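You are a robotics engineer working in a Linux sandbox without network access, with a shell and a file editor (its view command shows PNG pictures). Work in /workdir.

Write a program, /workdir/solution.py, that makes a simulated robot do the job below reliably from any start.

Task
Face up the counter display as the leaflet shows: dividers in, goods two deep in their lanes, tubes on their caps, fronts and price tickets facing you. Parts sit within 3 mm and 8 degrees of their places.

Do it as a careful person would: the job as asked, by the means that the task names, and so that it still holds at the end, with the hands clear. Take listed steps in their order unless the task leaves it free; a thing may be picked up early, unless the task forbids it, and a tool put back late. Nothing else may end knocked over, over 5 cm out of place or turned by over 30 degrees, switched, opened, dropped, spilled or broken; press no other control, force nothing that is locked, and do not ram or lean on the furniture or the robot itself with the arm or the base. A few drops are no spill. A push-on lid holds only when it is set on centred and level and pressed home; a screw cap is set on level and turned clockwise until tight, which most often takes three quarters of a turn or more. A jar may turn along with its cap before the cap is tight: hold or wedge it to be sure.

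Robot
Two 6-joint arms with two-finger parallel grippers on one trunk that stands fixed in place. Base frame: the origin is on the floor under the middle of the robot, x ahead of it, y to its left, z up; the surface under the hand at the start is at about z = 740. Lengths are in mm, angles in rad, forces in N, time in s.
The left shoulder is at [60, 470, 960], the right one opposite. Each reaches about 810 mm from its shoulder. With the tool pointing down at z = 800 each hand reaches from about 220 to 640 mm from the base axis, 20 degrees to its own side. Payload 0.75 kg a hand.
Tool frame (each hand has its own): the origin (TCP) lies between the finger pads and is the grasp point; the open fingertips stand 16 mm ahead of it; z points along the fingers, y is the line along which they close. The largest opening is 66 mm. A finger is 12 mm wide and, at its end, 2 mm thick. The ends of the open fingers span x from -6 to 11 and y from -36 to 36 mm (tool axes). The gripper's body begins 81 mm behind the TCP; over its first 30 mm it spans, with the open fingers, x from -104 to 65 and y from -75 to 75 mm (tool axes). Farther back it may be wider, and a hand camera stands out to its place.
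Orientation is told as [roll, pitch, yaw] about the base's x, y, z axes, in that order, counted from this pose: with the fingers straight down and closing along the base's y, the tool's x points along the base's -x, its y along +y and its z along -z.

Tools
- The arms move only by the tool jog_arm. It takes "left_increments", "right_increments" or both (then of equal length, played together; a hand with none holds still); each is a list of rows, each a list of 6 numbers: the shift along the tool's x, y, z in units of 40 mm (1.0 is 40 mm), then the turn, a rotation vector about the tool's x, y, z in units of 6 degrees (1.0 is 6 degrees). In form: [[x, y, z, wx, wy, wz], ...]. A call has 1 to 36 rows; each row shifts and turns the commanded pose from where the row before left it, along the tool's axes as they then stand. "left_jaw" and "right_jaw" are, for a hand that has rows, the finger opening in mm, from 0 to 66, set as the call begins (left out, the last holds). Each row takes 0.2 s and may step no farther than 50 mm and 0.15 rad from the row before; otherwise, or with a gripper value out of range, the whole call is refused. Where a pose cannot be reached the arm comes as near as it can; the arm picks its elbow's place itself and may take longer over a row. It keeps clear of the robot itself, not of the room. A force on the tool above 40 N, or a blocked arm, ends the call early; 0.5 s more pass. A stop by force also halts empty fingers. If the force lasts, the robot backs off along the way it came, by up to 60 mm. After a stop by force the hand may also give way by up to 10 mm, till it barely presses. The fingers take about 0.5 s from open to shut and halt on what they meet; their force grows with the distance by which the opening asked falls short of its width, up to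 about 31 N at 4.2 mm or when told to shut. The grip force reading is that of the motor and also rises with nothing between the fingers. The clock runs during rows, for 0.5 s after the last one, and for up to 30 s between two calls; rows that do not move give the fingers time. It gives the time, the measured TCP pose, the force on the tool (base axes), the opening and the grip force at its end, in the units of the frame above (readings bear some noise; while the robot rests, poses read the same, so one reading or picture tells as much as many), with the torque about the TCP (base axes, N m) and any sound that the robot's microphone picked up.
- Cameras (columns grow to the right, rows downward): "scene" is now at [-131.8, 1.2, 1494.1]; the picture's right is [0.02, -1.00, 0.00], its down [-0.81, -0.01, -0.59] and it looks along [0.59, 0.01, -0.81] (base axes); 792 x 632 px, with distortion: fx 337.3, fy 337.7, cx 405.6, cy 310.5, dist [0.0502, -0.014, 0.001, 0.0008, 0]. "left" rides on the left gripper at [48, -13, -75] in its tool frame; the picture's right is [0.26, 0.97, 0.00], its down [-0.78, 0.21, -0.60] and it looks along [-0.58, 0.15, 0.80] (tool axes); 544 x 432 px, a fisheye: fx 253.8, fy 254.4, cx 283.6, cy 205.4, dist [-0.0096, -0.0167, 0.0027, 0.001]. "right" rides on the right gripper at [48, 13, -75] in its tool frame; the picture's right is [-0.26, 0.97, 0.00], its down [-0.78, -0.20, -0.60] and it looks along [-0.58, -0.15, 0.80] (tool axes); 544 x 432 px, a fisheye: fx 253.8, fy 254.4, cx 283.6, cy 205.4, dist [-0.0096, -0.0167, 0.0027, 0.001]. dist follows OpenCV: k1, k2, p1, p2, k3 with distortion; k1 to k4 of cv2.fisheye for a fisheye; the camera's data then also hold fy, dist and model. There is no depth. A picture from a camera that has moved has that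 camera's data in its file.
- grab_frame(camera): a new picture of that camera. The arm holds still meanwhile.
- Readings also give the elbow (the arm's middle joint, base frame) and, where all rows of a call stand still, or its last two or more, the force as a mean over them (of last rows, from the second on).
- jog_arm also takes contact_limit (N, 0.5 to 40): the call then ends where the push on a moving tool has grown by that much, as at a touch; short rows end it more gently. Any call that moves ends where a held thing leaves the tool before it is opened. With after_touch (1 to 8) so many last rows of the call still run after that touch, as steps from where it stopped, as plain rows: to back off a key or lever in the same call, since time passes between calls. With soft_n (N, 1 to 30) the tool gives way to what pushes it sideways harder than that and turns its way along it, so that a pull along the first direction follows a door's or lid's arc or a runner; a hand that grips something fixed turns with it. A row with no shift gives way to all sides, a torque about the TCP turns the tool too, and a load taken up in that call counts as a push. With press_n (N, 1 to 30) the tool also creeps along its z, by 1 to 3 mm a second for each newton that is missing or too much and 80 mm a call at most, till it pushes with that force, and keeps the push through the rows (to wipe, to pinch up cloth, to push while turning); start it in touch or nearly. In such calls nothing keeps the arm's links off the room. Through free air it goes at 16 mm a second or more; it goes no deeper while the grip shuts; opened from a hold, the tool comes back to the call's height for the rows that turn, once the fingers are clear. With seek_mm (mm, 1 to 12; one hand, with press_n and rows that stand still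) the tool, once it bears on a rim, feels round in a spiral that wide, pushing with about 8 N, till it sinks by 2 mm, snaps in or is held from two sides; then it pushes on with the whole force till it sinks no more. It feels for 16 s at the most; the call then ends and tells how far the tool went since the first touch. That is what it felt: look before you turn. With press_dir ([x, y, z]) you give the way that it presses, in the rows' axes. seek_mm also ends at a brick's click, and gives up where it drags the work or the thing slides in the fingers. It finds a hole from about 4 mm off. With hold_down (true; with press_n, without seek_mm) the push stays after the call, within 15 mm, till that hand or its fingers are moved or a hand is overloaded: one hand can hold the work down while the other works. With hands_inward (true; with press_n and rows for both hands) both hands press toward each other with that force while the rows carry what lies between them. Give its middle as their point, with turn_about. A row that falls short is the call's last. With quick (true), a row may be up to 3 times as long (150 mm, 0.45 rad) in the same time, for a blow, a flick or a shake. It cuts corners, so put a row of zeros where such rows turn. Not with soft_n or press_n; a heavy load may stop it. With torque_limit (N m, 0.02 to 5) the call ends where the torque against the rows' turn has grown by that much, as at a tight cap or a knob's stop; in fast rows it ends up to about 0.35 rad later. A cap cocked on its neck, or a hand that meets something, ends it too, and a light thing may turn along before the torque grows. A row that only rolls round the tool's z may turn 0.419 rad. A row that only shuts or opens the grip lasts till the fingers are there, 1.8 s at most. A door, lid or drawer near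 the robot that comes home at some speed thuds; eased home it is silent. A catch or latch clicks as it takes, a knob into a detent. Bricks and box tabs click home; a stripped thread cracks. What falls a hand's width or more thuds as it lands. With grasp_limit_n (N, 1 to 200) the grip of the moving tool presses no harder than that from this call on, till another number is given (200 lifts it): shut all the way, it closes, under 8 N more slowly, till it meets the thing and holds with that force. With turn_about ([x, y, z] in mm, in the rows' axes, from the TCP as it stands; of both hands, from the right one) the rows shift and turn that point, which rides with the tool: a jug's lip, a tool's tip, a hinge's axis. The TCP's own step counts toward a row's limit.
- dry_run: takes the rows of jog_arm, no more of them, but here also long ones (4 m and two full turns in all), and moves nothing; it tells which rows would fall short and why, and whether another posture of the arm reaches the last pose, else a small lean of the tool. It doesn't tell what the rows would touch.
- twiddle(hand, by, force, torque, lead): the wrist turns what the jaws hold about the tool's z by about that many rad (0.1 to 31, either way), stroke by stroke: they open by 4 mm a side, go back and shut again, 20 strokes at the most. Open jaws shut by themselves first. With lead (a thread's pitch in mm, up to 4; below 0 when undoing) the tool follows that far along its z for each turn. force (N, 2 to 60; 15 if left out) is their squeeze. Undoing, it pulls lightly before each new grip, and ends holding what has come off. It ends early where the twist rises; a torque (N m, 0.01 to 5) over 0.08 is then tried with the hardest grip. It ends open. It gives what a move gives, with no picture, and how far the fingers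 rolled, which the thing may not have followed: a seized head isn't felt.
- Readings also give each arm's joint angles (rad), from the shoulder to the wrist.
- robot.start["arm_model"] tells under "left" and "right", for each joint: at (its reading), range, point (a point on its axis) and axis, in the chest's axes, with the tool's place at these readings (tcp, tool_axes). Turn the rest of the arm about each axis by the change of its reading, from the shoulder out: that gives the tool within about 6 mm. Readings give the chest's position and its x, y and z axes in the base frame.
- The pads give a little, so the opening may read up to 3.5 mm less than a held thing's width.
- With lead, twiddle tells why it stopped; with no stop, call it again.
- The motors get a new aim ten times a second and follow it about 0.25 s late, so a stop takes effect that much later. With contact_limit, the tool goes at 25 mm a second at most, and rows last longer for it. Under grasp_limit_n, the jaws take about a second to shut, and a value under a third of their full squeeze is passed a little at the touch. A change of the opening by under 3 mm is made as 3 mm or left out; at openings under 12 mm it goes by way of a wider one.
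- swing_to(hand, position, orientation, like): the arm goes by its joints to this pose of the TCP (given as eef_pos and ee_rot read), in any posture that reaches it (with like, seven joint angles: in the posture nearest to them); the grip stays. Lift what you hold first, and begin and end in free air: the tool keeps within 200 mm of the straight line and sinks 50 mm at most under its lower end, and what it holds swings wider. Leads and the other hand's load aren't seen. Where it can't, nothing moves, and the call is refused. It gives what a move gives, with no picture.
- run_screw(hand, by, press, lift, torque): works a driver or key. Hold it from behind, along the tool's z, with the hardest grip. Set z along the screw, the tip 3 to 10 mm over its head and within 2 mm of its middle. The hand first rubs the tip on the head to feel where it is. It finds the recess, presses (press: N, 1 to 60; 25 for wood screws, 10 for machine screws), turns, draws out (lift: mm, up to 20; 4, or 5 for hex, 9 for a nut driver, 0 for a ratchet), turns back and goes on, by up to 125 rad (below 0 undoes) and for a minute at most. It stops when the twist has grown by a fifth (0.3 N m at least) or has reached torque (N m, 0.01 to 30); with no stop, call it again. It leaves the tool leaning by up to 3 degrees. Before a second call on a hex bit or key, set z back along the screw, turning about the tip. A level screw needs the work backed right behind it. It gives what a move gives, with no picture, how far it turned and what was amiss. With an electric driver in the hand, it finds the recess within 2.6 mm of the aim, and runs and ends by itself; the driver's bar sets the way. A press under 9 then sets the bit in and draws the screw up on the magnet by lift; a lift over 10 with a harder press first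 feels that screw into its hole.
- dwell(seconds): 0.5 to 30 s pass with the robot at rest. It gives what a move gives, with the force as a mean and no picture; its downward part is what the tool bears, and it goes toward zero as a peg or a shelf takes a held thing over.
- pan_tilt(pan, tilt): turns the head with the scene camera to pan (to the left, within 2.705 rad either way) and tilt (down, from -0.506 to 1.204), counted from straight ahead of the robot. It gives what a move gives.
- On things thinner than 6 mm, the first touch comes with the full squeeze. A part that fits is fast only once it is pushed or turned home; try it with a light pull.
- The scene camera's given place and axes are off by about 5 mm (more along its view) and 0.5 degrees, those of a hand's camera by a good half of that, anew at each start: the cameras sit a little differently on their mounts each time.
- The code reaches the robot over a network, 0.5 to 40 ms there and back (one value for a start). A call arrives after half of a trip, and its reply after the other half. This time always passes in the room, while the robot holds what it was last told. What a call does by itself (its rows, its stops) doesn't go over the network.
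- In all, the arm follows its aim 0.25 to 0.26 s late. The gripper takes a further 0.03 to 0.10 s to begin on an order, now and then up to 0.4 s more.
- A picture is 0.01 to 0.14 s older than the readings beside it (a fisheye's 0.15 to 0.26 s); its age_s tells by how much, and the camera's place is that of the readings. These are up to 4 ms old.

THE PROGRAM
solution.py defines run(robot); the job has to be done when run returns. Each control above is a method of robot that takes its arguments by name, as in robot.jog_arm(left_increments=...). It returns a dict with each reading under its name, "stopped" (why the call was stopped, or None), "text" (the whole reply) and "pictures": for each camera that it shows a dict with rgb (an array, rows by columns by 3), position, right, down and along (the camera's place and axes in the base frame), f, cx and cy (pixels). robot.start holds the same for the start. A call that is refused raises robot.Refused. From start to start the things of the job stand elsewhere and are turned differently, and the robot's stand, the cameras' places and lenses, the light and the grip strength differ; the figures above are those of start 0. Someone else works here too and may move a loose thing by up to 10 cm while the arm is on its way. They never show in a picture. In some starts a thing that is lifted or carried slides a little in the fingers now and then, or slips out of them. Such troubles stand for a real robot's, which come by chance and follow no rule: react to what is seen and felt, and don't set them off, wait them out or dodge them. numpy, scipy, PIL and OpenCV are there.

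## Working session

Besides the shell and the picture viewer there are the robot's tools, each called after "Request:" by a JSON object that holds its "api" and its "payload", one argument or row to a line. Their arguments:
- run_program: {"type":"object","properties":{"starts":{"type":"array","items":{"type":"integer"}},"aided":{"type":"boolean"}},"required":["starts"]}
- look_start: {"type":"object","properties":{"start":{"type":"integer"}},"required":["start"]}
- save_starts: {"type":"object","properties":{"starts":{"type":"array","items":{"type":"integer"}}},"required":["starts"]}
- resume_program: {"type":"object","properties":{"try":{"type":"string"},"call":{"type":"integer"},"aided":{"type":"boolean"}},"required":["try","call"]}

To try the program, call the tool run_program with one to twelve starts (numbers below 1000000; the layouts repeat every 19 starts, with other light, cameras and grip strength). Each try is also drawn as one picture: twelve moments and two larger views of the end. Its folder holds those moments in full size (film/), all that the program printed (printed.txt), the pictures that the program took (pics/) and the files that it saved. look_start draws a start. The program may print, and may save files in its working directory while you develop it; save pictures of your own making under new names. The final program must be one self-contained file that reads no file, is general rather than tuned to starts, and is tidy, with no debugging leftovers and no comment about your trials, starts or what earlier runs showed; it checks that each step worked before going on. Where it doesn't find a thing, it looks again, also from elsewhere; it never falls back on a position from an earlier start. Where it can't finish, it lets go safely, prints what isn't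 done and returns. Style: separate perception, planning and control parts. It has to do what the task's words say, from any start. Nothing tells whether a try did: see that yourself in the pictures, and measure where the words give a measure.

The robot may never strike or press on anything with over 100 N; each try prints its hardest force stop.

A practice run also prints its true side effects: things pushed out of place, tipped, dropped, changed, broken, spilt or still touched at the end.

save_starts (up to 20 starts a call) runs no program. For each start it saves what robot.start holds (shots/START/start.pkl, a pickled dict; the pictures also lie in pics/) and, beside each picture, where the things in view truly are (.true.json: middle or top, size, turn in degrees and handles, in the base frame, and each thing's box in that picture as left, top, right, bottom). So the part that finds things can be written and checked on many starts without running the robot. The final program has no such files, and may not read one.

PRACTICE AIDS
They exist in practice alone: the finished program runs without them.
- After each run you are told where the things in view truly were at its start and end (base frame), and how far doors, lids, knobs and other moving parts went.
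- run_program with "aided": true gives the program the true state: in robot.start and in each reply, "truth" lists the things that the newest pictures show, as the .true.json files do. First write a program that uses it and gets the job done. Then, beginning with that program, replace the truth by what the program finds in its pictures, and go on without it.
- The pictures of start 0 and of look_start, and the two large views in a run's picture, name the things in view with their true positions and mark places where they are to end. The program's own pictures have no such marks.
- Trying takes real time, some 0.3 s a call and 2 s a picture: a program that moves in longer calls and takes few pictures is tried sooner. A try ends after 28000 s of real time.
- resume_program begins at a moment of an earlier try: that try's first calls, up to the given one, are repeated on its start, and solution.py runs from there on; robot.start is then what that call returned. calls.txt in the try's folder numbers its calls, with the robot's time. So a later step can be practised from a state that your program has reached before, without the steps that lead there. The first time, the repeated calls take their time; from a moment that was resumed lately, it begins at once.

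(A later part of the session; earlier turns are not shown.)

```bash
cd /workdir && cat src/b_things.py; cat dev/an21.py; cat dev/lib.py
```

```text
# ======================================================================
# Models: the display and the things that go into it
# ======================================================================
# The display's frame lies on the table under the middle of the ticket rack, x toward the back.
# A thing's frame lies in the middle of its foot, and its front faces -x.

DECK_Z, GROOVE_Z, SLOT_Z = 30.0, 20.0, 18.0
RACK_TOP, RACK_Z = 16.0, 4.0
TICKET_PINCH_Z = 40.0
YAWS = np.arange(24) * 15 * DEG
SLOT_X, GROOVE_X, FRONT_ROW_X, BACK_ROW_X = 81.5, 168.0, 136.8, 193.7
LANE_Y = (120.0, 40.0, -40.0, -120.0)
GROOVE_Y = (80.0, 0.0, -80.0)
RACK_Y = (127.5, 42.5, -42.5, -127.5)
TABLE_X, TABLE_Y = (-128.0, 620.0), (-650.0, 650.0)


def slotted(xs, half_width, zs, colour, slot_xs, slot_ys, half_length):
    """A plate with a row of slots through it."""
    cuts = sorted([-half_width, half_width] + [y + s * half_length for y in slot_ys for s in (-1, 1)])
    return ([block(ends, (-half_width, half_width), zs, colour) for ends in zip(xs, slot_xs)]
            + [block(slot_xs, ys, zs, colour) for ys in zip(cuts[::2], cuts[1::2])])


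def display_shape():
    deck, wall, rack, width = (190, 193, 198), (143, 146, 150), (132, 136, 140), (-165.8, 165.8)
    solids = slotted((106.5, 227.8), 165.8, (0, 29.7), deck, (111.0, 224.0), GROOVE_Y, 9.25)
    solids += slotted((72.2, 106.5), 165.8, (0, 29.7), deck, (77.9, 85.1), LANE_Y, 36.3)
    solids += slotted((-13.9, 13.9), 170.4, (0, 15.9), rack, (-4.5, 4.5), RACK_Y, 37.3)
    solids += [block((109, 226), (-100, 100), (0, 19.6), (157, 161, 167)),
               block((76, 88), (-160, 160), (0, SLOT_Z), (140, 142, 150), False),
               block((-12.2, 12.2), (-192.7, 192.7), (0, 1.5), rack)]
    walls = [block((227.8, 232.7), width, (0, 99.0), wall), block((105.5, 108.25), width, (29.7, 44.9), (188, 203, 213))]
    walls += [block((108.25, 227.8), (162.3 * side, 165.8 * side), (29.7, 74.2), wall) for side in (-1, 1)]
    for y, ink in zip(LANE_Y, [(286, 172, 124), (120, 138, 202), (295, 300, 300), (135, 183, 148)]):
        solids += [block((227.5, 227.8), (y - 37, y + 37), (74.4, 94.5), ink),
                   block((72.0, 72.2), (y - 37, y + 37), (4.8, 24.8), 0.85 * np.array(ink))]
    hull = [block((72.2, 232.7), width, (0, DECK_Z)), block((-14, 14), (-171, 171), (0, RACK_TOP)),
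            block((-13, 13), (-194, 194), (0, 3)), block((165, 191), (-190, 190), (0, 3))]
    return Shape(solids + walls, hull + walls)


DISPLAY = display_shape()
TABLE = Shape([block(TABLE_X, TABLE_Y, (-1, 0), TABLE_COLOUR, False)], [block(TABLE_X, TABLE_Y, (-60, 0))])
CARTONS = Shape([block((462, 620), (side * 255, side * 610), (0, 290), (235, 185, 135), False) for side in (-1, 1)], motley=True)
LEAFLET = Shape([Solid([(x + dx, y, z) for x, z in ((-94, 0), (52, 265)) for dx in (0, 2) for y in (-210, 210)], (300, 300, 297))],
                [Solid([(x, y, z) for x, z in ((-98, 0), (98, 0), (45, 268), (60, 268)) for y in (-213, 213)])], motley=True)


def sunk_depth(point):
    """How deep a point of the display's frame lies under the top of the deck or the rack."""
    depth = DISPLAY.hull.cast(point + 40 * UP, -UP[None])[0][0]
    return 40 - depth if depth < 38 else 0.0


def rectangle(half_width, low, high):
    return np.array([(-half_width, low), (half_width, low), (half_width, high), (-half_width, high)], float)


def ellipse(half_width, low, high, count=32):
    angle = np.arange(count) * 2 * np.pi / count
    return np.c_[half_width * np.cos(angle), (low + high) / 2 + (high - low) / 2 * np.sin(angle)]


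def lotus(half_width, low, high):
    half = np.array([(0, 0.04), (0.4, 0), (0.7, 0.08), (0.9, 0.27), (1, 0.52), (0.68, 0.55), (0.62, 0.86), (0.24, 0.78)])
    return np.vstack([half, [(0, 1)], half[:0:-1] * [-1, 1]]) * [half_width, high - low] + [0, low]


def painter(colour, front, back):
    """A colour function from a ground colour and each face's prints, as (outline in y and z, ink)."""
    sheets = np.full((2, 840, 320, 3), colour, np.float32)
    for sheet, prints in zip(sheets, (front, back)):
        for outline, ink in prints:
            cv2.fillPoly(sheet, [np.rint((outline + [40, 0]) * 4).astype(np.int32)], tuple(map(float, ink)))

    def paint(points):
        column, row = np.clip(np.rint((points[:, 1:] + [40, 0]) * 4), 0, [319, 839]).astype(int).T
        return sheets[(points[:, 0] > 0).astype(int), row, column]
    return paint


def printed_line(outline, depth):
    """A closed outline in y and z laid on the surface x = depth(y, z)."""
    ends = zip(outline, np.roll(outline, -1, 0))
    flat = np.vstack([np.linspace(a, b, 2 + int(np.linalg.norm(b - a) / 6))[:-1] for a, b in ends] + [outline[:1]])
    return np.c_[np.broadcast_to(depth(*flat.T), len(flat)), flat]


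def tube_section(z, width, height):
    """Half the width and half the thickness of a tube at a height."""
    rise = np.clip((z - 24) / (height - 31), 0, 1)
    return 22 + (width / 2 - 22) * rise ** 1.08, 22 - 21 * rise ** 1.85


def tube_shape(width, height, colour, cap, accent, label):
    def rings(levels, count):
        angle = np.arange(count) * 2 * np.pi / count
        wide, thick = tube_section(np.array(levels)[:, None], width, height)
        return np.stack(np.broadcast_arrays(thick * np.cos(angle), wide * np.sin(angle), np.c_[levels]), -1).reshape(-1, 3)

    def depth(y, z):
        wide, thick = tube_section(z, width, height)
        return thick * np.sqrt(np.maximum(1 - (y / wide) ** 2, 0))

    def up(*parts):
        return 24 + (height - 24) * np.array(parts)

    band = (rectangle(40, 0, *up(0.098)), accent)
    oval, leaf = ellipse(0.345 * width, *up(0.276, 0.746)), lotus(0.106 * (height - 24), *up(0.752, 0.885))
    panel, code = rectangle(width / 3, *up(0.115, 0.905)), rectangle(14, *up(0.15, 0.25))
    rim, name, text = ellipse(0.345 * width + 0.6, *up(0.272, 0.75)), rectangle(18, *up(0.49, 0.56)), rectangle(17, *up(0.29, 0.88))
    paint = painter(colour, [band, (rim, accent), (oval, label), (name, 0.72 * np.array(label)), (leaf, accent)],
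                    [band, (panel, label), (text, 0.92 * np.array(label)), (code, (205, 200, 190))])
    crimp = corners((-1.2, 1.2), (-width / 2, width / 2), (height - 7, height))
    solids = [Solid(np.vstack([rings([0.0], 24) * [0.97, 0.97, 1], rings([2.0, 24.0], 24)]), cap),
              Solid(rings(np.linspace(24, height - 7, 8), 24), paint),
              Solid(np.vstack([crimp, corners((-1.2, 1.2), (-20, 20), (height - 40,))]), colour)]
    hull = Solid(np.vstack([rings(np.r_[0, up(0.2, 0.5, 0.75)], 12) * [1.04, 1.01, 1], crimp]))
    marks = [printed_line(outline, lambda y, z: -depth(y, z)) for outline in (oval, leaf)]
    marks += [printed_line(outline, depth) for outline in (panel, code)]
    return Shape(solids, [hull], marks)


def box_shape():
    leaf, code = lotus(18.5, 68, 93), rectangle(18, 14, 35)
    paint = painter((122, 169, 120), [(leaf, (210, 233, 186))], [(code, (203, 205, 186))])
    marks = [printed_line(leaf, lambda y, z: -22), printed_line(code, lambda y, z: 22)]
    return Shape([block((-22, 22), (-25, 25), (0, 135), paint)], marks=marks)


def divider_shape():
    blade = [(end * (43.5 + 11.5 * np.cos(a)), y, 43.5 + 11.5 * np.sin(a))
             for end in (1, -1) for a in np.linspace(0, np.pi / 2, 5) for y in (-1.9, 1.9)]
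    colour = (85, 83, 80)
    return Shape([block((-55, 55), (-7.9, 7.9), (0, 10), colour),
                  Solid(np.vstack([blade, corners((-55, 55), (-1.9, 1.9), (4,))]), colour)])


def ticket_shape(colour):
    """The screen stands out against a coloured frame; on a white ticket only the price and the code do."""
    screen, price, code = rectangle(29, 16, 44), rectangle(13, 27, 35.5) + (5.8, 0), rectangle(5.7, 25.5, 37.5) - (20.7, 0)
    prints = [(screen, (200, 198, 182))] if np.ptp(colour) > 30 else [(outline, (170, 168, 155)) for outline in (price, code)]
    return Shape([block((-2.5, 2.5), (-35, 35), (0, 52), painter(colour, prints, []))],
                 marks=[printed_line(outline, lambda y, z: -2.5) for outline, _ in prints])


@dataclass
class Grasp:
    """A tool pose in a thing's frame, with the finger gap around the thing and on it.

    A grasp that steers may be begun at an angle: closing the fingers turns the thing into line.
    """
    pose: np.ndarray
    gap: float
    width: float
    cost: float
    steers: bool = False


def grasps_at(point, azimuths, tilts, gap, width, cost=0.0, steers=False):
    """Grasps with the fingers closing level; the tool leans toward an azimuth, camera uppermost."""
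    return [Grasp(pose(turn_z(a * DEG) @ turn_y(-t * DEG) @ turn_x(np.pi), point), gap, width,
                  cost + (t < 0) * 0.4 + abs(wrap(a, 90)) / 60, steers)
            for a in azimuths for t in tilts]


def drawn_back(distance, grasps):
    """The same grasps, so much nearer to the fingertips."""
    return [replace(g, pose=g.pose @ pose(None, (0, 0, -distance))) for g in grasps]


def tube_grasps(width, height):
    wide, thick = tube_section(92, width, height)
    body = [g for a in range(0, 360, 15) for g in grasps_at(
        (0, 0, 92), (a,), (56, 62, 68, 75, 82), WIDE_OPEN, 2 * np.hypot(wide * np.cos(a * DEG), thick * np.sin(a * DEG)))]
    return (body + drawn_back(8, grasps_at((0, 0, 76), (0, 180), (62, 74, 86), WIDE_OPEN, 51, 1.5))
            + grasps_at((0, 0, height + 1), (90, -90), (-25, -12, 0, 12, 25), 28, 6, 0.5, True)
            + drawn_back(7, grasps_at((0, 0, height - 9.5), (90, -90), (38, 50, 62, 74, 86), 28, 6, 1.3, True)))


def box_grasps():
    tilts = (-25, -12, 0, 12, 25, 38, 50, 62, 74, 86)
    return [g for z, some, cost in ((116, tilts, 0), (80, tilts[-3:], 1.5)) for g in
            grasps_at((0, 0, z), (0, 180), some, WIDE_OPEN, 50, cost) + grasps_at((0, 0, z), (90, -90), some, 62, 44, cost + 0.2)]


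def divider_grasps():
    return [g for x in (0, -20, 20, -38, 38) for g in grasps_at((x, 0, 47), (0, 180), (-20, 0, 15, 30, 42, 54), 28, 3.8, (x / 30) ** 2)]


def ticket_grasps():
    """Grasps of the top edge with just the fingertips."""
    return drawn_back(16, [g for y in (0, -18, 18) for tilt in range(-48, 49, 12)
                           for g in grasps_at((0, y, TICKET_PINCH_Z), (90, -90), (tilt,), 20, 5, abs(y) / 30 + (tilt / 40) ** 2)])


@dataclass(eq=False)
class Kind:
    """A sort of thing: its looks, how to take it, its mass in kg and the turn after which it looks the same.

    sides are the rotations in which it comes to lie when it falls over.
    """
    name: str
    shape: Shape
    grasps: list
    mass: float
    sides: tuple = ()
    period: float = 2 * np.pi
    round: bool = False

    @cached_property
    def twins(self):
        """The ways round that only its prints tell apart: two, and for a plain block two more on its head."""
        signs = [(1, 1, 1), (-1, -1, 1), (1, -1, -1), (-1, 1, -1)][:4 if len(self.shape.solids) == 1 else 2]
        return np.array([pose(np.diag(sign), self.shape.centre - sign * self.shape.centre) for sign in signs])

    @cached_property
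    def stances(self):
        """Trial poses on a spot, by twin and yaw: first upright, then lying on each of its sides."""
        rests = [pose(side, -np.r_[(side @ self.shape.centre)[:2], (self.shape.points @ side[2]).min()]) for side in self.sides]
        turns = pose(turn_z(YAWS))
        return [turns[:12] @ self.twins[:2, None]] + [turns[:48 // len(self.twins)] @ rest @ self.twins[:, None] for rest in rests]

    @cached_property
    def cloud(self):
        return Cloud(np.vstack([solid.surface(7) for solid in self.shape.hull.solids]))

    @cached_property
    def tools(self):
        return np.array([grasp.pose for grasp in self.grasps])


def tube(name, width, height, mass, *colours):
    body = Body(tube_shape(width, height, *colours), pose())
    grasps = [g for g in tube_grasps(width, height)
              if min(hand_cloud(hand, g.gap).clearance(g.pose[None], [body], 5)[0] for hand in SIDES) > 3]
    return Kind(f"{name} tube", body.shape, grasps, mass, (turn_y(96 * DEG),), round=True)


DIVIDER = Kind("lane divider", divider_shape(), divider_grasps(), 0.03, period=np.pi)
GOODS = (tube("orange", 67, 190, 0.1, (276, 150, 78), (105, 115, 93), (105, 125, 98), (284, 264, 228)),
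         tube("navy", 70, 200, 0.1, (88, 95, 130), (195, 143, 120), (235, 175, 155), (269, 260, 250)),
         tube("white", 66, 170, 0.1, (282, 282, 266), (123, 100, 78), (140, 180, 120), (246, 262, 229)),
         Kind("green serum box", box_shape(), box_grasps(), 0.1, (turn_y(90 * DEG), turn_x(90 * DEG))))
TICKETS = tuple(Kind(f"{name} price ticket", ticket_shape(colour), ticket_grasps(), 0.02) for name, colour in
                [("orange", (245, 150, 100)), ("blue", (88, 102, 165)), ("white", (225, 223, 212)), ("green", (110, 158, 120))])
STOCK = TICKETS + 2 * (GOODS[0], GOODS[1], GOODS[3]) + 3 * (DIVIDER,) + 2 * (GOODS[2],)


@dataclass(eq=False)
class Place:
    """Where a kind of thing belongs, in which step, from how high it is lowered there and how deep it sinks.

    It is lowered by setback behind its place, which keeps the front row off the display's lip.
    """
    name: str
    kind: Kind
    local: np.ndarray
    step: int
    lift: float
    depth: float = 0.0
    setback: float = 0.0


PLACES = ([Place(f"groove {n}", DIVIDER, standing(GROOVE_X, y, GROOVE_Z), 1, 38, DECK_Z - GROOVE_Z) for n, y in enumerate(GROOVE_Y, 1)]
          + [Place(f"{row} of lane {n}", kind, standing(x, y, DECK_Z), step, 56, 0, setback)
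             for row, x, step, setback in (("back", BACK_ROW_X, 2, 0), ("front", FRONT_ROW_X, 3, 3))
             for n, (kind, y) in enumerate(zip(GOODS, LANE_Y), 1)]
          + [Place(f"slot {n}", kind, standing(SLOT_X, y, SLOT_Z), 4, 30, DECK_Z - SLOT_Z) for n, (kind, y) in enumerate(zip(TICKETS, LANE_Y), 1)])


@dataclass(eq=False)
class Thing(Body):
    """One of the things of the job; place is set once it has been put there.

    A missing thing keeps the pose at which it was last seen. votes is the pictures' evidence for each trial yaw of
    its stance, and facing that for each of its twins; confirmed tells that a hand's camera has seen it well where
    it is now, and was_seen that one ever has; looks counts the pictures taken to make sure of it.
    """
    kind: Kind = None
    place: Place = None
    missing: bool = False
    votes: np.ndarray = None
    facing: np.ndarray = None
    confirmed: bool = False
    was_seen: bool = False
    looks: int = 0

    @property
    def stance(self):
        """The trial poses of the way in which it stands or lies."""
        return max(self.kind.stances, key=lambda ways: abs(ways[0, 0, 2, :3] @ self.pose[2, :3]))

    @property
    def spot(self):
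        """The point of the ground under its middle."""
        return np.r_[self.centre[:2], transform(self.pose, self.shape.points)[:, 2].min()]

    def turn_from(self, other):
        """By what angle it is turned from another pose, whichever way round."""
        return np.linalg.norm(turn_vector((inverse(other) @ self.pose @ self.kind.twins)[:, :3, :3]), axis=1).min()

    @property
    def is_loose(self):
        """Whether it stands on the bare table, where anyone may move it."""
        return self.place is None and self.carrier is None and not self.missing and self.kind not in TICKETS
import sys; exec(open('/workdir/dev/lib.py').read())
def best(search,D,kind,stances):
    shape=kind.shape
    spots = spot_grid((TABLE_X[0] + 12, 420), (TABLE_Y[0] + 12, TABLE_Y[1] - 12), 10)
    spots = transform(D.pose, spots[DISPLAY.hull.distance(spots + 10 * UP) > 3]); out=[]
    for ways in stances:
        middle = transform(ways[0, 0], shape.centre)
        at, shown = search.lookup(spots[:, None] + np.c_[[0.3, 1.0, 1.4, 1.7]] * middle)
        likely = spots[(search.surprise[at] * shown).max(1) > 3]
        if len(likely): out.append(search.locate(shape, likely, ways, 10))
    return max(out,key=lambda f:f.gains.max(),default=None)
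def full(L,n):
    v,B,al=replay(L,n['call']); lf=[t for t in L['start']['truth']+[t for e in L['log'][:60] for t in e.get('reply',{}).get('truth',[])] if t['name']=='leaflet']
    return v,B,al+[Body(CARTONS,n['display']),ROBOT_BASE]+[Body(LEAFLET,true_pose(t)) for t in lf[:1]]
if __name__=='__main__':
  for run in sys.argv[1:]:
    L=load('/workdir/runs/'+run); first=[n for n in L['notes'] if n['kind']=='hop'][0]['call']
    P=[n for n in L['notes'] if n['kind']=='pic' and n['call']<=first and not any(m for k,p,m in n['things'])][-6:]
    P+=[n for n in L['notes'] if n['kind']=='pic' and n['hand']=='scene' and n['call']>first][:1]
    for n in P:
        v,B,al=full(L,n); s=Search(v); txt=[]
        for kind in (DIVIDER,)+GOODS:
            f=best(s.against(al),B[0],kind,kind.stances[:1])
            if f is not None and f.quality>1 and f.share>.3: txt.append('GHOST %s q%.1f s%.2f %s'%(kind.name[:5],f.quality,f.share,np.round(transform(inverse(B[0].pose),f.pose[:3,3])[:2])))
        real=[]
        for b in B[1:]:
            kind=[k for k in KINDS.values() if k.shape is b.shape][0]
            if kind in TICKETS: continue
            g,sh,wh=s.against([a for a in al if a is not b]).score(b.shape,b.pose,2500)
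            if sh>.35*wh: real.append('%s%.1f'%(kind.name[0],g/sh))
        print(run[-7:],n['call'],n['hand'][0],' '.join(sorted(real)),'|',*txt,flush=True)
import glob, pickle, json, time, os
for _f in sorted(glob.glob('/workdir/src/*.py')): exec(compile(open(_f).read(), _f, 'exec'))
np.set_printoptions(precision=2, suppress=True, linewidth=170)
def load(run):
    return pickle.load(open(glob.glob(f'/workdir/runs/{run:03d}_*')[0]+'/log.pkl','rb')) if isinstance(run,int) else pickle.load(open(run+'/log.pkl','rb'))
def tile(ims,name,n=3):
    ims=list(ims)
    while len(ims)%n: ims.append(np.zeros_like(ims[0]))
    cv2.imwrite('/workdir/v/'+name,np.vstack([np.hstack(ims[i:i+n]) for i in range(0,len(ims),n)]))
def overlay(view,sets,scale=2):
    im=cv2.resize(np.clip(view.rgb[:,:,::-1]*view.gain[::-1],0,255).astype(np.uint8),None,fx=scale,fy=scale,interpolation=cv2.INTER_CUBIC)
    for e in sets:
        px=view.pixels(transform(e.body.pose,e.points))
        for i,p in enumerate(px):
            c=(0,255,255)
            if e.found is not None:
                r=abs((p-e.found[i])@e.normals[i]); c=(0,220,0) if r<1.2*e.noise[i] and e.weight[i]>.3 else (0,0,255) if e.weight[i]>.3 else (255,0,255)
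            cv2.circle(im,tuple(np.rint(((p+.5)*scale-.5)*8).astype(int)),8,c,-1,cv2.LINE_AA,3)
    return im
def show(view,tracked,bodies,scale=2,reach=2):
    sets=[expected_edges(view,b,bodies) for b in tracked]
    for e in sets: match_edges(view,e,reach*e.noise)
    return overlay(view,sets,scale)
def read_pose(r,h): return pose(Rotation.from_euler('xyz',r[h+'_ee_rot']).as_matrix()@TOOL_DOWN,r[h+'_eef_pos'])
def upright(view,at,fov=60,size=(260,400),im=None):
    eye=view.pose[:3,3]; z=unit(np.array(at)-eye); x=unit(np.cross(z,UP)); y=np.cross(z,x); f=size[1]/2/np.tan(fov*DEG/2)
    u,v=np.meshgrid(np.arange(size[0])-size[0]/2,np.arange(size[1])-size[1]/2)
    px=view.pixels(eye+u[...,None]*x+v[...,None]*y+f*z)
    return np.clip(view.sample(px)[:,:,::-1],0,255).astype(np.uint8).copy()
fm=lambda v,k=1:' '.join('%6.1f'%(x*k) for x in v)
exec(open('/workdir/dev/truth.py').read())
def replay(L,call):
    n=[n for n in L['notes'] if n['kind']=='pic' and n['call']==call][0]
    v=View(L['log'][call-1]['reply']['pictures'][n['hand']]); v.pose=n['camera']; v.gain=n['gain']
    B=[Body(DISPLAY,n['display'])]+[Body(KINDS[k].shape,p) for k,p,m in n['things'] if not m]
    al=B+[Body(TABLE,n['display'])]+([Body(hand_shape(round(n['gap'])),n['tool'])] if n['hand']!='scene' else [])
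    for h,(q,g) in n.get('arms',{}).items():
        if h!=n['hand']: al=[Kinematics(h).body(q),Body(hand_shape(round(g)),Kinematics(h).tool(q))]+al
    return v,B,al
def pics(run,calls,n=3,scale=1,name='a.png',dots=True):
    L=load(run); ims=[]
    for c in calls:
        v,B,al=replay(L,c); im=show(v,B if dots else [],al,scale); im=cv2.resize(im,(int(544*scale),int(432*scale))); cv2.putText(im,str(c),(4,22),0,.7,(0,255,255),2); ims.append(im)
    tile(ims,name,n)
def calls(run,a,b):
    L=load(run)
    for i in range(a,b+1):
        e=L['log'][i-1]; r=e.get('reply',{}); h=e['kw'].get('hand') or e['kw'].get('camera') or [k for k in e['kw'] if 'incr' in k][0].split('_')[0]
        if e['name']=='grab_frame': print(i,'pic'); continue
        if not r: print(i,e); continue
        print(i,e['name'][:5],h[0],len(e['kw'].get(h+'_increments',[])),e['kw'].get(h+'_jaw',''),'pos',fm(r[h+'_eef_pos']),'rot',fm(r[h+'_ee_rot'],57.3),'F',fm(r[h+'_force']),'gap',r[h+'_finger_gap'],r[h+'_grasp_force'],r['stopped'] or '',r.get('sound',''))
def truth_at(L,call):
    tr=[]
    for e in L['log'][:call][::-1]:
        if 'reply' in e and e['name']=='grab_frame': return e['reply']['truth']
def single(L,call,name,near,spread=3,fix=None):
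    v,B,al=replay(L,call); D=B[0]; b=min([b for b in B if b.shape is KINDS[name].shape],key=lambda b:np.linalg.norm((inverse(D.pose)@b.pose)[:2,3]-near[:2]))
    c0=v.pose; b0=D.pose@standing(*near); hand=al[-1]; m=inverse(c0)@hand.pose
    if fix: fix(B)
    def place(x): v.pose=nudged(c0,x[:6]); hand.local=v.pose@m; b.local=nudged(b0,x[6:])
    f=align([(v,[D,b],al)],place,np.diag(np.r_[1.5,1.5,1.5,.005,.005,.005,RESTING*spread]**2),0,(2,1,.4,0,0))
    return f,v,b,D,al
def plot(series,size=(320,260),title=''):
    im=np.full((size[1],size[0],3),255,np.uint8); P=np.vstack([np.c_[x,y] for x,y in series]); lo,hi=P.min(0),P.max(0); sp=np.maximum(hi-lo,1e-6); lo=lo-.08*sp; sp=sp*1.16
    to=lambda p:np.rint(np.c_[(p[:,0]-lo[0])/sp[0]*size[0],size[1]-(p[:,1]-lo[1])/sp[1]*size[1]]).astype(np.int32)
    for k in (0,1):
        st=10**np.floor(np.log10(sp[k]/3)); st*=[1,2,5][int(np.searchsorted([2,5],sp[k]/3/st))]
        for v in np.arange(np.ceil(lo[k]/st),(lo[k]+sp[k])/st)*st:
            p=np.array([lo,lo+sp]); p[:,k]=v; a,b=to(p); cv2.line(im,tuple(a),tuple(b),(220,220,220)); cv2.putText(im,'%g'%round(v,4),(int(a[0])+1,int(a[1])-2),0,.35,(90,90,90))
    for (x,y),c in zip(series,[(200,0,0),(0,0,220),(0,150,0),(0,140,220),(160,0,160),(0,0,0)]*5):
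        p=to(np.c_[x,y]); cv2.polylines(im,[p],False,c,1,cv2.LINE_AA)
        for q in p: cv2.circle(im,tuple(q),2,c,-1)
    cv2.putText(im,title,(60,14),0,.5,(0,0,0)); cv2.rectangle(im,(0,0),size,(0,0,0)); return im
def frames(s):
    L=load(glob.glob('/workdir/runs/01[45]_start%d'%s)[0]); return L,[(e['kw']['camera'],e['reply']) for e in L['log'] if e['name']=='grab_frame']
def events(run,thr=3):
    """truth changes of things that are far from both hands"""
    L=load('/workdir/runs/'+run); prev={}; tcp={h:np.array(L['start'][h+'_eef_pos']) for h in SIDES}; gap={h:66 for h in SIDES}; jaw=dict(gap); last=[]
    known=[dict(t) for t in L['start']['truth']]
    for i,e in enumerate(L['log'],1):
        r=e.get('reply',{})
        for h in SIDES:
            if h+'_eef_pos' in r: tcp[h]=np.array(r[h+'_eef_pos'])
            jaw[h]=e['kw'].get(h+'_jaw',jaw[h])
        if r.get('sound'): print(i,'SOUND',r['sound'])
        todo=[]; free=list(known)
        for t in r.get('truth',[]):
            m=[k for k in free if k['name']==t['name'] and np.linalg.norm(np.subtract(k['centre'],t['centre']))<thr and abs(k['tilt']-t['tilt'])<4 and abs(wrap(k['yaw']-t['yaw'],360))<5]
            if m: free=[k for k in free if k is not m[0]]
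            else: todo.append(t)
        for t in todo:
            m=[k for k in free if k['name']==t['name']]
            if not m: known.append(dict(t)); continue
            k=min(m,key=lambda k:np.linalg.norm(np.subtract(k['centre'],t['centre']))-1e3*k.get('held',0))
            held=any(jaw[h]==0 and np.linalg.norm(tcp[h]-t['centre'])<115 for h in SIDES)
            if not held and not k.get('held'): print(i,e['name'][:4],t['name'],k['centre'],k['yaw'],k['tilt'],'->',t['centre'],t['yaw'],t['tilt'],'| tcp',*[np.round(tcp[h]) for h in SIDES])
            k.update(t); k['held']=held
    return L
```

```bash
cd /workdir && cat src/a_geometry.py | sed -n 1,270p; ls runs | tail -12
```

```text
"""Face up the counter display: dividers, back row, front row, price tickets.

Parts of this file: geometry, models, perception, planning, control, the job.
Lengths are in mm, angles in rad; poses are 4 x 4 matrices in the base frame.
"""
import itertools
from collections import defaultdict
from contextlib import suppress
from dataclasses import dataclass, replace
from functools import cached_property, lru_cache, partial

import cv2
import numpy as np
from scipy.sparse.csgraph import dijkstra
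from scipy.spatial import ConvexHull
from scipy.spatial.transform import Rotation

# ======================================================================
# Geometry
# ======================================================================

DEG = np.pi / 180
UP = np.array([0.0, 0.0, 1.0])
TCP = np.zeros(3)
TOOL_DOWN = np.diag([-1.0, 1.0, -1.0])


def pose(rotation=None, position=(0, 0, 0)):
    rotation = np.eye(3) if rotation is None else rotation
    out = np.zeros(np.broadcast_shapes(np.shape(rotation)[:-2], np.shape(position)[:-1]) + (4, 4))
    out[..., :3, :3], out[..., :3, 3], out[..., 3, 3] = rotation, position, 1
    return out


def inverse(t):
    back = np.swapaxes(t[..., :3, :3], -1, -2)
    return pose(back, -(back @ t[..., :3, 3:])[..., 0])


def transform(t, points):
    """Points moved by a pose; a stack of poses gives a stack of point lists."""
    shift = t[:3, 3] if t.ndim == 2 else t[..., None, :3, 3]
    return np.asarray(points, float) @ np.swapaxes(t[..., :3, :3], -1, -2) + shift


def shifted(t, offset):
    return pose(t[..., :3, :3], t[..., :3, 3] + offset)


def unit(v):
    v = np.asarray(v, float)
    return v / (np.linalg.norm(v, axis=-1, keepdims=True) + 1e-12)


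def turn(vector):
    return cv2.Rodrigues(np.array(vector, float))[0]


def turn_vector(rotation):
    return Rotation.from_matrix(rotation).as_rotvec()


def turn_about(axis, angle):
    i, j = (axis + 1) % 3, (axis + 2) % 3
    out = np.zeros(np.shape(angle) + (3, 3))
    out[..., axis, axis] = 1
    out[..., i, i] = out[..., j, j] = np.cos(angle)
    out[..., j, i] = np.sin(angle)
    out[..., i, j] = -out[..., j, i]
    return out


turn_x, turn_y, turn_z = (partial(turn_about, axis) for axis in range(3))


def nudged(t, step, pivot=None):
    """The pose shifted by step[:3] and turned by step[3:] about a pivot, all in base axes."""
    pivot = t[:3, 3] if pivot is None else pivot
    rotation = turn(step[3:])
    return pose(rotation @ t[:3, :3], pivot + rotation @ (t[:3, 3] - pivot) + step[:3])


def difference(a, b):
    """The step that nudges pose b onto pose a."""
    return np.r_[a[:3, 3] - b[:3, 3], turn_vector(a[:3, :3] @ b[:3, :3].T)]


def between(a, b, count):
    """Poses along the straight way from a to b, without a itself."""
    step = difference(b, a)
    return np.array([nudged(a, step * k / count) for k in range(1, count + 1)])


def standing(x, y, z, yaw=0.0):
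    return pose(turn_z(yaw), np.stack(np.broadcast_arrays(x, y, z), -1))


def yaw_of(t):
    return np.arctan2(t[..., 1, 0] - t[..., 0, 1], t[..., 0, 0] + t[..., 1, 1])


def tilt_of(t):
    return np.arccos(np.clip(t[..., 2, 2], -1, 1))


def wrap(angle, period=2 * np.pi):
    return (angle + period / 2) % period - period / 2


def corners(xs, ys, zs):
    return np.array(list(itertools.product(xs, ys, zs)), float)


class Solid:
    """A convex piece of a model: its corners, face planes, edges and colour."""

    def __init__(self, points, colour=(0, 0, 0), tracked=True):
        self.points = np.asarray(points, float)
        self.colour = colour
        self.tracked = tracked
        hull = ConvexHull(self.points)
        self.planes = np.unique(np.round(hull.equations, 6), axis=0)
        face, slot = np.nonzero(hull.neighbors > np.arange(len(hull.simplices))[:, None])
        sides = np.stack([hull.equations[face], hull.equations[hull.neighbors[face, slot]]], 1)
        bend = np.sum(sides[:, 0, :3] * sides[:, 1, :3], 1)
        real = bend < 1 - 1e-8
        self.edges = hull.simplices[face[:, None], (slot[:, None] + [1, 2]) % 3][real]
        self.sides = sides[real]
        self.sharp = bend[real] < 0.75

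    def outline(self, eye):
        """The edges that bound or crease the solid as seen from a point."""
        facing = self.sides[..., :3] @ eye + self.sides[..., 3] > 0
        return self.edges[(facing[:, 0] != facing[:, 1]) | (self.sharp & facing[:, 0])]

    def surface(self, spacing):
        """Points on the corners, edges and faces, about so far apart."""
        found = [self.points]
        for a, b in self.points[self.edges]:
            found.append(np.linspace(a, b, int(np.linalg.norm(b - a) / spacing) + 2))
        for a, b, c in self.points[ConvexHull(self.points).simplices]:
            count = int(2 * max(np.linalg.norm(b - a), np.linalg.norm(c - a)) / spacing) + 1
            u, v = np.mgrid[:count + 1, :count + 1].reshape(2, -1, 1) / count
            found.append((a + u * (b - a) + v * (c - a))[(u + v)[:, 0] <= 1])
        found = np.vstack(found)
        _, first = np.unique(np.floor(found / spacing), axis=0, return_index=True)
        return np.vstack([self.points, found[first[first >= len(self.points)]]])


def block(xs, ys, zs, *looks):
    return Solid(corners(xs, ys, zs), *looks)


class Shape:
    """A rigid model: convex solids, outlines printed on them, and a plainer hull for clearance tests.

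    A motley shape bears prints that the model leaves out.
    """

    def __init__(self, solids, hull=None, marks=(), motley=False):
        self.solids, self.motley = solids, motley
        self.marks = np.concatenate([np.stack([m[:-1], m[1:]], 1) for m in marks] + [np.zeros((0, 2, 3))])
        self.hull = Shape(hull) if hull else self
        self.planes = np.vstack([s.planes for s in solids])
        self.starts = np.cumsum([0] + [len(s.planes) for s in solids[:-1]])
        self.points = np.vstack([s.points for s in solids])
        self.centre = (self.points.min(0) + self.points.max(0)) / 2
        self.radius = np.linalg.norm(self.points - self.centre, axis=1).max()

    @cached_property
    def swatches(self):
        """Points strewn evenly over the outside in no order, their normals and colours, and the whole area."""
        rng, count = np.random.default_rng(0), 3000
        faces = [(solid, solid.points[corner], plane[:3]) for solid in self.solids
                 for hull in [ConvexHull(solid.points)] for corner, plane in zip(hull.simplices, hull.equations)]
        areas = np.array([np.linalg.norm(np.cross(b - a, c - a)) / 2 for _, (a, b, c), _ in faces])
        found = []
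        for index in rng.choice(len(faces), count, p=areas / areas.sum()):
            solid, triangle, normal = faces[index]
            point = rng.dirichlet(np.ones(3)) @ triangle
            found.append([point, normal, solid.colour(point[None])[0] if callable(solid.colour) else solid.colour])
        found = np.array(found, np.float32)
        found = found[self.distance(found[:, 0] + 0.3 * found[:, 1]) > 0]
        return found[:, 0], found[:, 1], found[:, 2], areas.sum() * len(found) / count

    def distance(self, points):
        """A lower bound of each point's distance from the shape; negative inside."""
        heights = self.planes[:, :3] @ points.reshape(-1, 3).T + self.planes[:, 3:]
        each = [heights[start:start + len(s.planes)].max(0) for s, start in zip(self.solids, self.starts)]
        return np.min(each, 0).reshape(points.shape[:-1])

    def cast(self, eye, rays):
        """Depth, colour and normal where unit rays from a point first meet the shape."""
        count = len(rays)
        depth, colour, normal = np.full(count, np.inf), np.zeros((count, 3)), np.zeros((count, 3))
        offset = self.centre - eye
        near = np.flatnonzero(offset @ offset - (rays @ offset) ** 2 < self.radius ** 2)
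        if not len(near):
            return depth, colour, normal
        slope = (self.planes[:, :3] @ rays[near].T + 1e-9).astype(np.float32)
        height = (self.planes[:, :3] @ eye + self.planes[:, 3]).astype(np.float32)
        reach = -height[:, None] / slope
        entering = np.where(slope < 0, reach, -np.inf)
        leaving = np.where(slope > 0, reach, np.inf)
        for solid, start in zip(self.solids, self.starts):
            rows = slice(start, start + len(solid.planes))
            entry = entering[rows].max(0)
            hit = (entry > 0) & (entry < leaving[rows].min(0)) & (entry < depth[near])
            if hit.any():
                index = near[hit]
                depth[index] = entry[hit]
                normal[index] = solid.planes[entering[rows][:, hit].argmax(0), :3]
                colour[index] = (solid.colour(eye + rays[index] * depth[index, None])
                                 if callable(solid.colour) else solid.colour)
        return depth, colour, normal


class Cloud:
    """Surface points in small clusters, for quick clearance tests."""

    def __init__(self, points, size=24):
        waiting, clusters = [points], []
        while waiting:
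            part = waiting.pop()
            if len(part) <= size:
                clusters.append(np.resize(part, (size, 3)))
            else:
                part = part[np.argsort(part[:, np.ptp(part, axis=0).argmax()])]
                waiting += np.split(part, [size * max(1, round(len(part) / size / 2))])
        self.points = np.array(clusters)
        self.centres = (self.points.min(1) + self.points.max(1)) / 2
        self.radii = np.linalg.norm(self.points - self.centres[:, None], axis=2).max(1)

    def clearance(self, poses, bodies, limit):
        """How far the cloud is from the nearest body at each pose, up to a limit."""
        centres, least = transform(poses, self.centres), np.full(len(poses), float(limit))
        for body in bodies:
            shape, back = body.shape.hull, inverse(body.pose)
            offset = centres - transform(body.pose, shape.centre)
            at, cluster = np.nonzero(np.sum(offset ** 2, -1) < (shape.radius + self.radii + limit) ** 2)
            near = shape.distance(transform(back, centres[at, cluster])) < self.radii[cluster] + limit
            at, cluster = at[near], cluster[near]
            if len(at):
                np.minimum.at(least, at, shape.distance(transform(back @ poses[at], self.points[cluster])).min(1))
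        return least


@dataclass(eq=False)
class Body:
    """A shape at a pose, which is counted from the body that carries it, if one does."""
    shape: Shape
    local: np.ndarray
    carrier: "Body" = None

    @property
    def pose(self):
        return self.local if self.carrier is None else self.carrier.pose @ self.local

    @property
    def centre(self):
        return transform(self.pose, self.shape.centre)

    def nudge(self, step):
        self.local = nudged(self.local, step)

    def hand_over(self, carrier):
        self.local = self.pose if carrier is None else inverse(carrier.pose) @ self.pose
        self.carrier = carrier
019_start4
019_start5
020_start1
020_start3
020_start4
020_start5
020_start6
021_start26
021_start27
021_start28
021_start29
021_start30
```

```bash
cd /workdir && cat src/j_job.py src/i_carry.py
```

```text
# ======================================================================
# The job
# ======================================================================

STEPS = sorted({place.step for place in PLACES})
MOST_HOPS = 70
TOLERANCES = (1.6, 1.8, 2.1, 2.4, 2.7)


class Job:
    """The leaflet's steps, one after another.

    astray lists the things that have to be set into their places anew, and attempts each place as often as it was
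    filled. drifts tells, by place, arm and width of the grip, how far goods ended from where they were aimed.
    """

    def __init__(self, robot):
        self.rig = Rig(robot)
        self.scene, self.planner = self.rig.scene, self.rig.planner
        self.astray, self.attempts, self.drifts, self.hops = [], [], defaultdict(list), 0

    def empty_places(self, step):
        return [place for place in PLACES if place.step <= step and all(thing.place is not place for thing in self.scene.things)]

    def open_jobs(self, step):
        """Pairs of a thing and a place, for the earliest step with empty places."""
        empty = self.empty_places(step)
        return [(thing, place) for place in empty if place.step == empty[0].step
                for thing in self.scene.things if thing.kind is place.kind and thing.place is None and not thing.missing]

    def next_hop(self, step):
        while self.astray:
            thing = self.astray[0]
            hop = thing.place and self.planner.next_hop([(thing, thing.place)])
            if not hop or hop.thing is thing:
                self.astray.pop(0)
            if hop:
                return hop
        jobs = self.open_jobs(step)
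        return self.planner.next_hop(jobs) if jobs else None

    def judge(self, thing, tolerance):
        """Mark a placed thing that sits badly, unless it has been set there many times."""
        if (thing.place and thing not in self.astray and self.attempts.count(thing.place) <= len(TOLERANCES)
                and not self.scene.sits_well(thing, tolerance)):
            self.astray.append(thing)

    def carry_out(self, hop):
        """Make a hop, allowing for how goods drifted when set there like that before, and judge how the thing sits."""
        thing, drifts = hop.thing, self.drifts[hop.place, hop.source.arm, round(hop.grasp.width)]
        drift = sum(drifts, np.zeros(3)) / (len(drifts) + 0.7)
        self.hops += 1
        try:
            Carry(self.rig, hop, drift).run()
        except Trouble as trouble:
            print(f"Trying anew, for {trouble}.")
        if thing.place:
            self.judge(thing, TOLERANCES[min(self.attempts.count(thing.place), len(TOLERANCES) - 1)])
            self.attempts.append(thing.place)
            if thing.kind in GOODS and thing.place is hop.place:
                drifts.append(np.clip(self.scene.offset(thing)[:3, 3] + drift, -3, 3) * [1, 1, 0])

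    def fill(self, step):
        """Carry things until the places of a step are filled, or no way is found."""
        while self.hops < MOST_HOPS:
            self.rig.find_all()
            hop = self.next_hop(step)
            if hop is None:
                break
            self.carry_out(hop)

    def check(self, step):
        """Look at the display from two sides; tells whether all that belongs there by now sits well."""
        placed = [thing for thing in self.scene.things if thing.place]
        middle = transform(self.scene.display.pose, (140, 0, 60))
        looks = [self.rig.inspect(middle, 300, azimuth) for azimuth in (-0.7, 0.7)]
        for thing in placed:
            if max((seen[thing] for seen in looks if thing in seen), default=1) < BARELY_SEEN and thing.place.step == step:
                thing.place, thing.confirmed, thing.looks = None, False, 0
            self.judge(thing, TOLERANCES[-1])
        return not self.astray and not self.empty_places(step)

    def work(self):
        self.rig.survey()
        for step in STEPS:
            for _ in range(3):
                self.fill(step)
                if self.check(step):
                    break
                for thing in self.scene.things:
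                    thing.looks = 0
            if self.empty_places(step):
                return

    def report(self):
        faults = [f"{place.name} has no {place.kind.name}" for place in self.empty_places(STEPS[-1])]
        faults += [f"the {thing.kind.name} in {thing.place.name} is out of line"
                   for thing in self.scene.things if thing.place and not self.scene.sits_well(thing)]
        print("Not done: " + "; ".join(faults) + "." if faults else "The display is faced up.")


def run(robot):
    job = Job(robot)
    for part in (job.work, job.rig.park):
        try:
            part()
        except Trouble as trouble:
            print(f"Giving up, for {trouble}.")
    job.report()


# ======================================================================
# Control: picking and placing
# ======================================================================

APPROACH, HOVER, FIRM = 12.0, 3.5, 3.0
MOST_SLIDE = 11.0
EMPTY_GAP = 1.0
PUSH_GAP, PUSH_HEIGHT = 16.0, 43.0


class Carry:
    """One hop, carried out. Whatever happens, it ends with the hand empty and drawn back.

    visit is the end of the hop that is being worked on, goal is where the thing is to be let go, slack is the
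    arm's strain in free air just above there, and watcher is the other hand's sense while that looks on.
    drift is how far goods are expected to end from where they are aimed at their place.
    """

    def __init__(self, rig, hop, drift):
        self.rig, self.scene, self.hop, self.drift = rig, rig.scene, hop, drift
        self.arm, self.thing = rig.arms[hop.source.arm.hand], hop.thing
        self.visit, self.goal, self.slack, self.watcher = hop.source, None, 0.0, None
        self.missing = [thing.missing for thing in self.scene.things]

    @property
    def holds(self):
        return self.thing.carrier is not None and self.arm.gap > EMPTY_GAP

    @property
    def foot(self):
        return self.thing.local[:3, 3]

    def run(self):
        source = self.hop.source
        way_back = replace(self.hop, place=self.thing.place, target=replace(source, pose=source.pose @ standing(0, 0, 0, source.twist)))
        try:
            self.pick()
            self.deliver(self.hop)
        except Trouble as trouble:
            self.rig.planner.shunned.append(self.visit)
            if self.holds and not isinstance(trouble, Slipped):
                with suppress(Trouble):
                    self.deliver(way_back)
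            self.let_go()
            raise

    def deliver(self, hop):
        """Take the thing to a hop's target and put it down; the rest of the way is planned anew whenever it has slid."""
        for _ in range(3):
            onward, grip = self.rig.planner.onward(hop, self.arm.q), inverse(self.thing.local)
            if onward is None:
                self.visit = hop.target
                raise Trouble(f"there is nowhere to put the {self.thing.kind.name}")
            self.visit, gate = onward.target, onward.target.postures[GATE]
            if self.watcher is None or np.abs(gate - self.arm.q).max() > 0.2:
                self.watcher = None
                self.rig.go(self.arm, gate)
                self.watcher = self.rig.post_watcher(self.arm, self.thing, self.visit)
                self.look()
            if np.linalg.norm(difference(inverse(self.thing.local), grip) * np.repeat([1, 100], 3)) < 3:
                break
        self.put(onward.place)

    def let_go(self):
        """Set down what the hand still holds right where it is, note where it may be, and draw back."""
        arm, thing = self.arm, self.thing
        with suppress(Trouble):
            self.slack = arm.strain()
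            while self.holds and self.pressure() < 2 * FIRM and thing.spot[2] > self.scene.table.pose[2, 3] - 15:
                arm.slide(shifted(arm.pose, -12 * UP))
        if thing.carrier is not None:
            near = [visit.pose for visit in (self.hop.source, self.visit) if np.linalg.norm(visit.pose[:2, 3] - thing.pose[:2, 3]) < 30]
            ground = near[0][2, 3] if near else self.scene.table.pose[2, 3]
            self.scene.leave(thing, arm.sense, standing(*thing.pose[:2, 3], ground, yaw_of(thing.pose)), None)
            thing.confirmed = False
        if EMPTY_GAP < arm.gap < self.hop.grasp.gap - 3:
            with suppress(Trouble):
                arm.set_jaw(self.hop.grasp.gap)
        self.rig.withdraw(arm)

    def look(self):
        """Look with the hand's own camera, which sees too little of a held thing to find it anew, and with the watcher's."""
        thing = self.thing
        self.rig.look(self.arm.sense, suspect=thing if self.watcher is thing.carrier is None else None)
        if self.watcher:
            if thing.carrier:
                self.scene.belief.loosen(thing, 0.7 * freedom(thing))
            self.rig.look(self.watcher, suspect=thing, only=True)

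    def confirm(self):
        """Look whether the thing still stands where the hop begins, and nothing has come into the way or gone astray."""
        self.look()
        moved = difference(self.thing.pose, self.visit.pose)
        if self.thing.missing or np.linalg.norm(moved[:3]) > 8 or np.linalg.norm(moved[3:]) > 0.17:
            raise Trouble(f"the {self.thing.kind.name} has moved")
        if any(thing.missing and not missing for thing, missing in zip(self.scene.things, self.missing)):
            raise Trouble("something has been moved")
        line = self.arm.model.line(self.arm.q, self.grasp_pose())
        if line is None or self.rig.mover(self.arm, but=[self.thing]).clearance(line).min() < 1:
            raise Trouble(f"something is in the way to the {self.thing.kind.name}")

    def grasp_pose(self, back=0.0):
        return self.thing.pose @ standing(0, 0, 0, self.hop.source.twist) @ self.hop.grasp.pose @ pose(None, (0, 0, -back))

    def pick(self):
        arm, thing, grasp, source = self.arm, self.thing, self.hop.grasp, self.hop.source
        gap = WIDE_OPEN if source.twist else grasp.gap
        if arm.gap > gap + 2:
            arm.set_jaw(gap)
        self.rig.go(arm, source.postures[OUTSIDE])
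        arm.open(gap)
        self.rig.look(self.rig.head)
        self.confirm()
        arm.slide(self.grasp_pose(36))
        self.confirm()
        arm.trim(self.grasp_pose(36), TCP, 2.0, tries=3)
        arm.slide(self.grasp_pose())
        arm.trim(self.grasp_pose(), TCP, 1.3, tries=3)
        arm.set_jaw(0)
        if arm.gap < EMPTY_GAP or abs(arm.gap - grasp.width) > 5:
            thing.place, thing.confirmed, thing.looks = None, False, 0
            arm.set_jaw(gap)
            raise Trouble(f"the fingers did not close on the {thing.kind.name}")
        self.scene.take(thing, arm.sense, grasp, source.twist)
        arm.slide(*stations(arm.pose, source.lift)[[ABOVE, GATE]])

    def holding_pose(self, up, back=0.0):
        """The tool's pose at which the thing, as it sits in the fingers, is so high over its goal and so far behind it."""
        return shifted(self.goal.pose, up * UP + back * self.goal.pose[:3, 0]) @ inverse(self.thing.local)

    def height(self):
        return self.thing.pose[2, 3] - self.goal.pose[2, 3]

    def most_height(self):
        """How high the corner of the thing's foot is that is farthest over its goal."""
        points = self.thing.shape.points
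        points = points[points[:, 2] < 0.1]
        return (transform(self.thing.pose, points) - transform(self.goal.pose, points))[:, 2].max()

    def pressure(self):
        """By how many mm the arm's aim lies below what the thing rests on."""
        return self.arm.strain() - self.slack

    def descend(self, up):
        """Bring the thing to a height over its goal, if the hand has room for that."""
        arm = self.arm
        line = arm.model.line(arm.q, self.holding_pose(up))
        if line is None or replace(self.rig.mover(arm), load=None).clearance(line[-1])[0] < 0:
            raise Trouble(f"the {self.thing.kind.name} has slid too far in the fingers")
        arm.slide(self.holding_pose(up), step=4)

    def touch_down(self):
        """Lower the thing with the shoulder until it rests on something."""
        for _ in range(5):
            self.arm.lower(max(self.height(), 1) + FIRM + 1, self.foot)
            if self.pressure() > FIRM:
                return
        raise Trouble(f"the {self.thing.kind.name} meets no ground")

    def hover(self, up):
        """Hold the thing just over a height above its goal, so that the shoulder alone can lower it there."""
        arm = self.arm
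        for _ in range(4):
            if self.pressure() > FIRM and self.height() < up + HOVER + 2:
                arm.lower(self.height() - up - HOVER - self.pressure(), self.foot)
            arm.trim(self.holding_pose(up), self.foot, 0.7, HOVER)
            self.look()
            if np.linalg.norm(arm.miss(self.holding_pose(up), self.foot, HOVER)[0]) < 1:
                break

    def set_down(self, exactly):
        """Stand the thing on its goal. With no one watching, the first touch tells how far it has slid in the fingers."""
        arm, thing = self.arm, self.thing
        self.descend(HOVER)
        if not (exactly and self.watcher):
            self.touch_down()
            thing.local = inverse(arm.pose) @ shifted(thing.pose, -min(self.height(), MOST_SLIDE) * UP)
        for _ in range(3 * exactly):
            self.hover(0)
            self.touch_down()
            if np.linalg.norm(thing.pose[:2, 3] - self.goal.pose[:2, 3]) < 1.2:
                break
        if exactly and self.height() > MOST_SLIDE / 2:
            raise Trouble(f"the {thing.kind.name} comes to rest too high")

    def insert(self, depth):
        """Lower the thing so deep into a groove or slot, with both its ends."""
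        arm, thing = self.arm, self.thing
        for _ in range(5):
            self.descend(depth + HOVER)
            self.hover(depth)
            arm.lower(self.height() - depth + 3, self.foot)
            arm.slide(self.goal.pose @ pose(None, -2.5 * UP) @ inverse(thing.local), step=2.5)
            self.look()
            if self.most_height() < depth * (0.5 if self.watcher else 0.7):
                return
            arm.lower(self.height() - depth - HOVER - max(self.pressure(), 0) - 3, self.foot)
        raise Trouble(f"the {thing.kind.name} does not go in")

    def put(self, place):
        arm, thing, visit = self.arm, self.thing, self.visit
        self.goal = Body(thing.shape, visit.pose @ pose(None, -self.drift * bool(place)))
        self.goal.hand_over(self.scene.display)
        depth, setback = sunk_depth(self.goal.local[:3, 3]), place.setback if place else 0.0
        try:
            arm.slide(self.holding_pose(visit.lift, setback), self.holding_pose(depth + APPROACH, setback))
            self.slack = arm.strain()
            self.look()
            if depth:
                self.insert(depth)
            else:
                self.set_down(place is not None)
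        except Trouble as trouble:
            if self.holds and not isinstance(trouble, Slipped):
                arm.slide(*stations(arm.pose, visit.lift - max(self.height(), 0))[[ABOVE, GATE]])
            raise
        rest = self.goal.pose if depth else shifted(self.goal.pose, (thing.pose - self.goal.pose)[:3, 3] * [1, 1, 0])
        self.scene.leave(thing, arm.sense, rest, place)
        if place and thing.kind in TICKETS:
            arm.set_jaw(PUSH_GAP)
            self.straighten()
        else:
            arm.set_jaw(self.hop.grasp.gap)
        for _ in range(2):
            arm.slide(arm.pose @ pose(None, (0, 0, -STANDOFF / 2)))
            self.look()

    def straighten(self):
        """Push a leaning ticket upright with the near fingertip, so that it drops into its slot."""
        arm, thing = self.arm, self.thing
        leans = np.arange(15, 36, 3) * DEG
        for tip in (-2.0, -0.5, 1.0):
            seat = self.scene.where(thing.place)
            tools = (seat @ pose(turn_y(-leans), (tip, 0, PUSH_HEIGHT))
                     @ pose(None, (PUSH_GAP / 2, 0, -TICKET_PINCH_Z)) @ self.hop.grasp.pose)
            tool = self.rig.mover(arm, but=[thing]).roomiest(arm.q, tools)
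            if tool is None:
                raise Trouble(f"the {thing.kind.name} cannot be pushed upright")
            arm.slide(tool, step=3)
            self.scene.settle(thing, seat, 2)
            self.look()
            off = self.scene.offset(thing)
            if not self.watcher or off[2, 3] < 2.5 and off[0, 2] > -0.08:
                break
```

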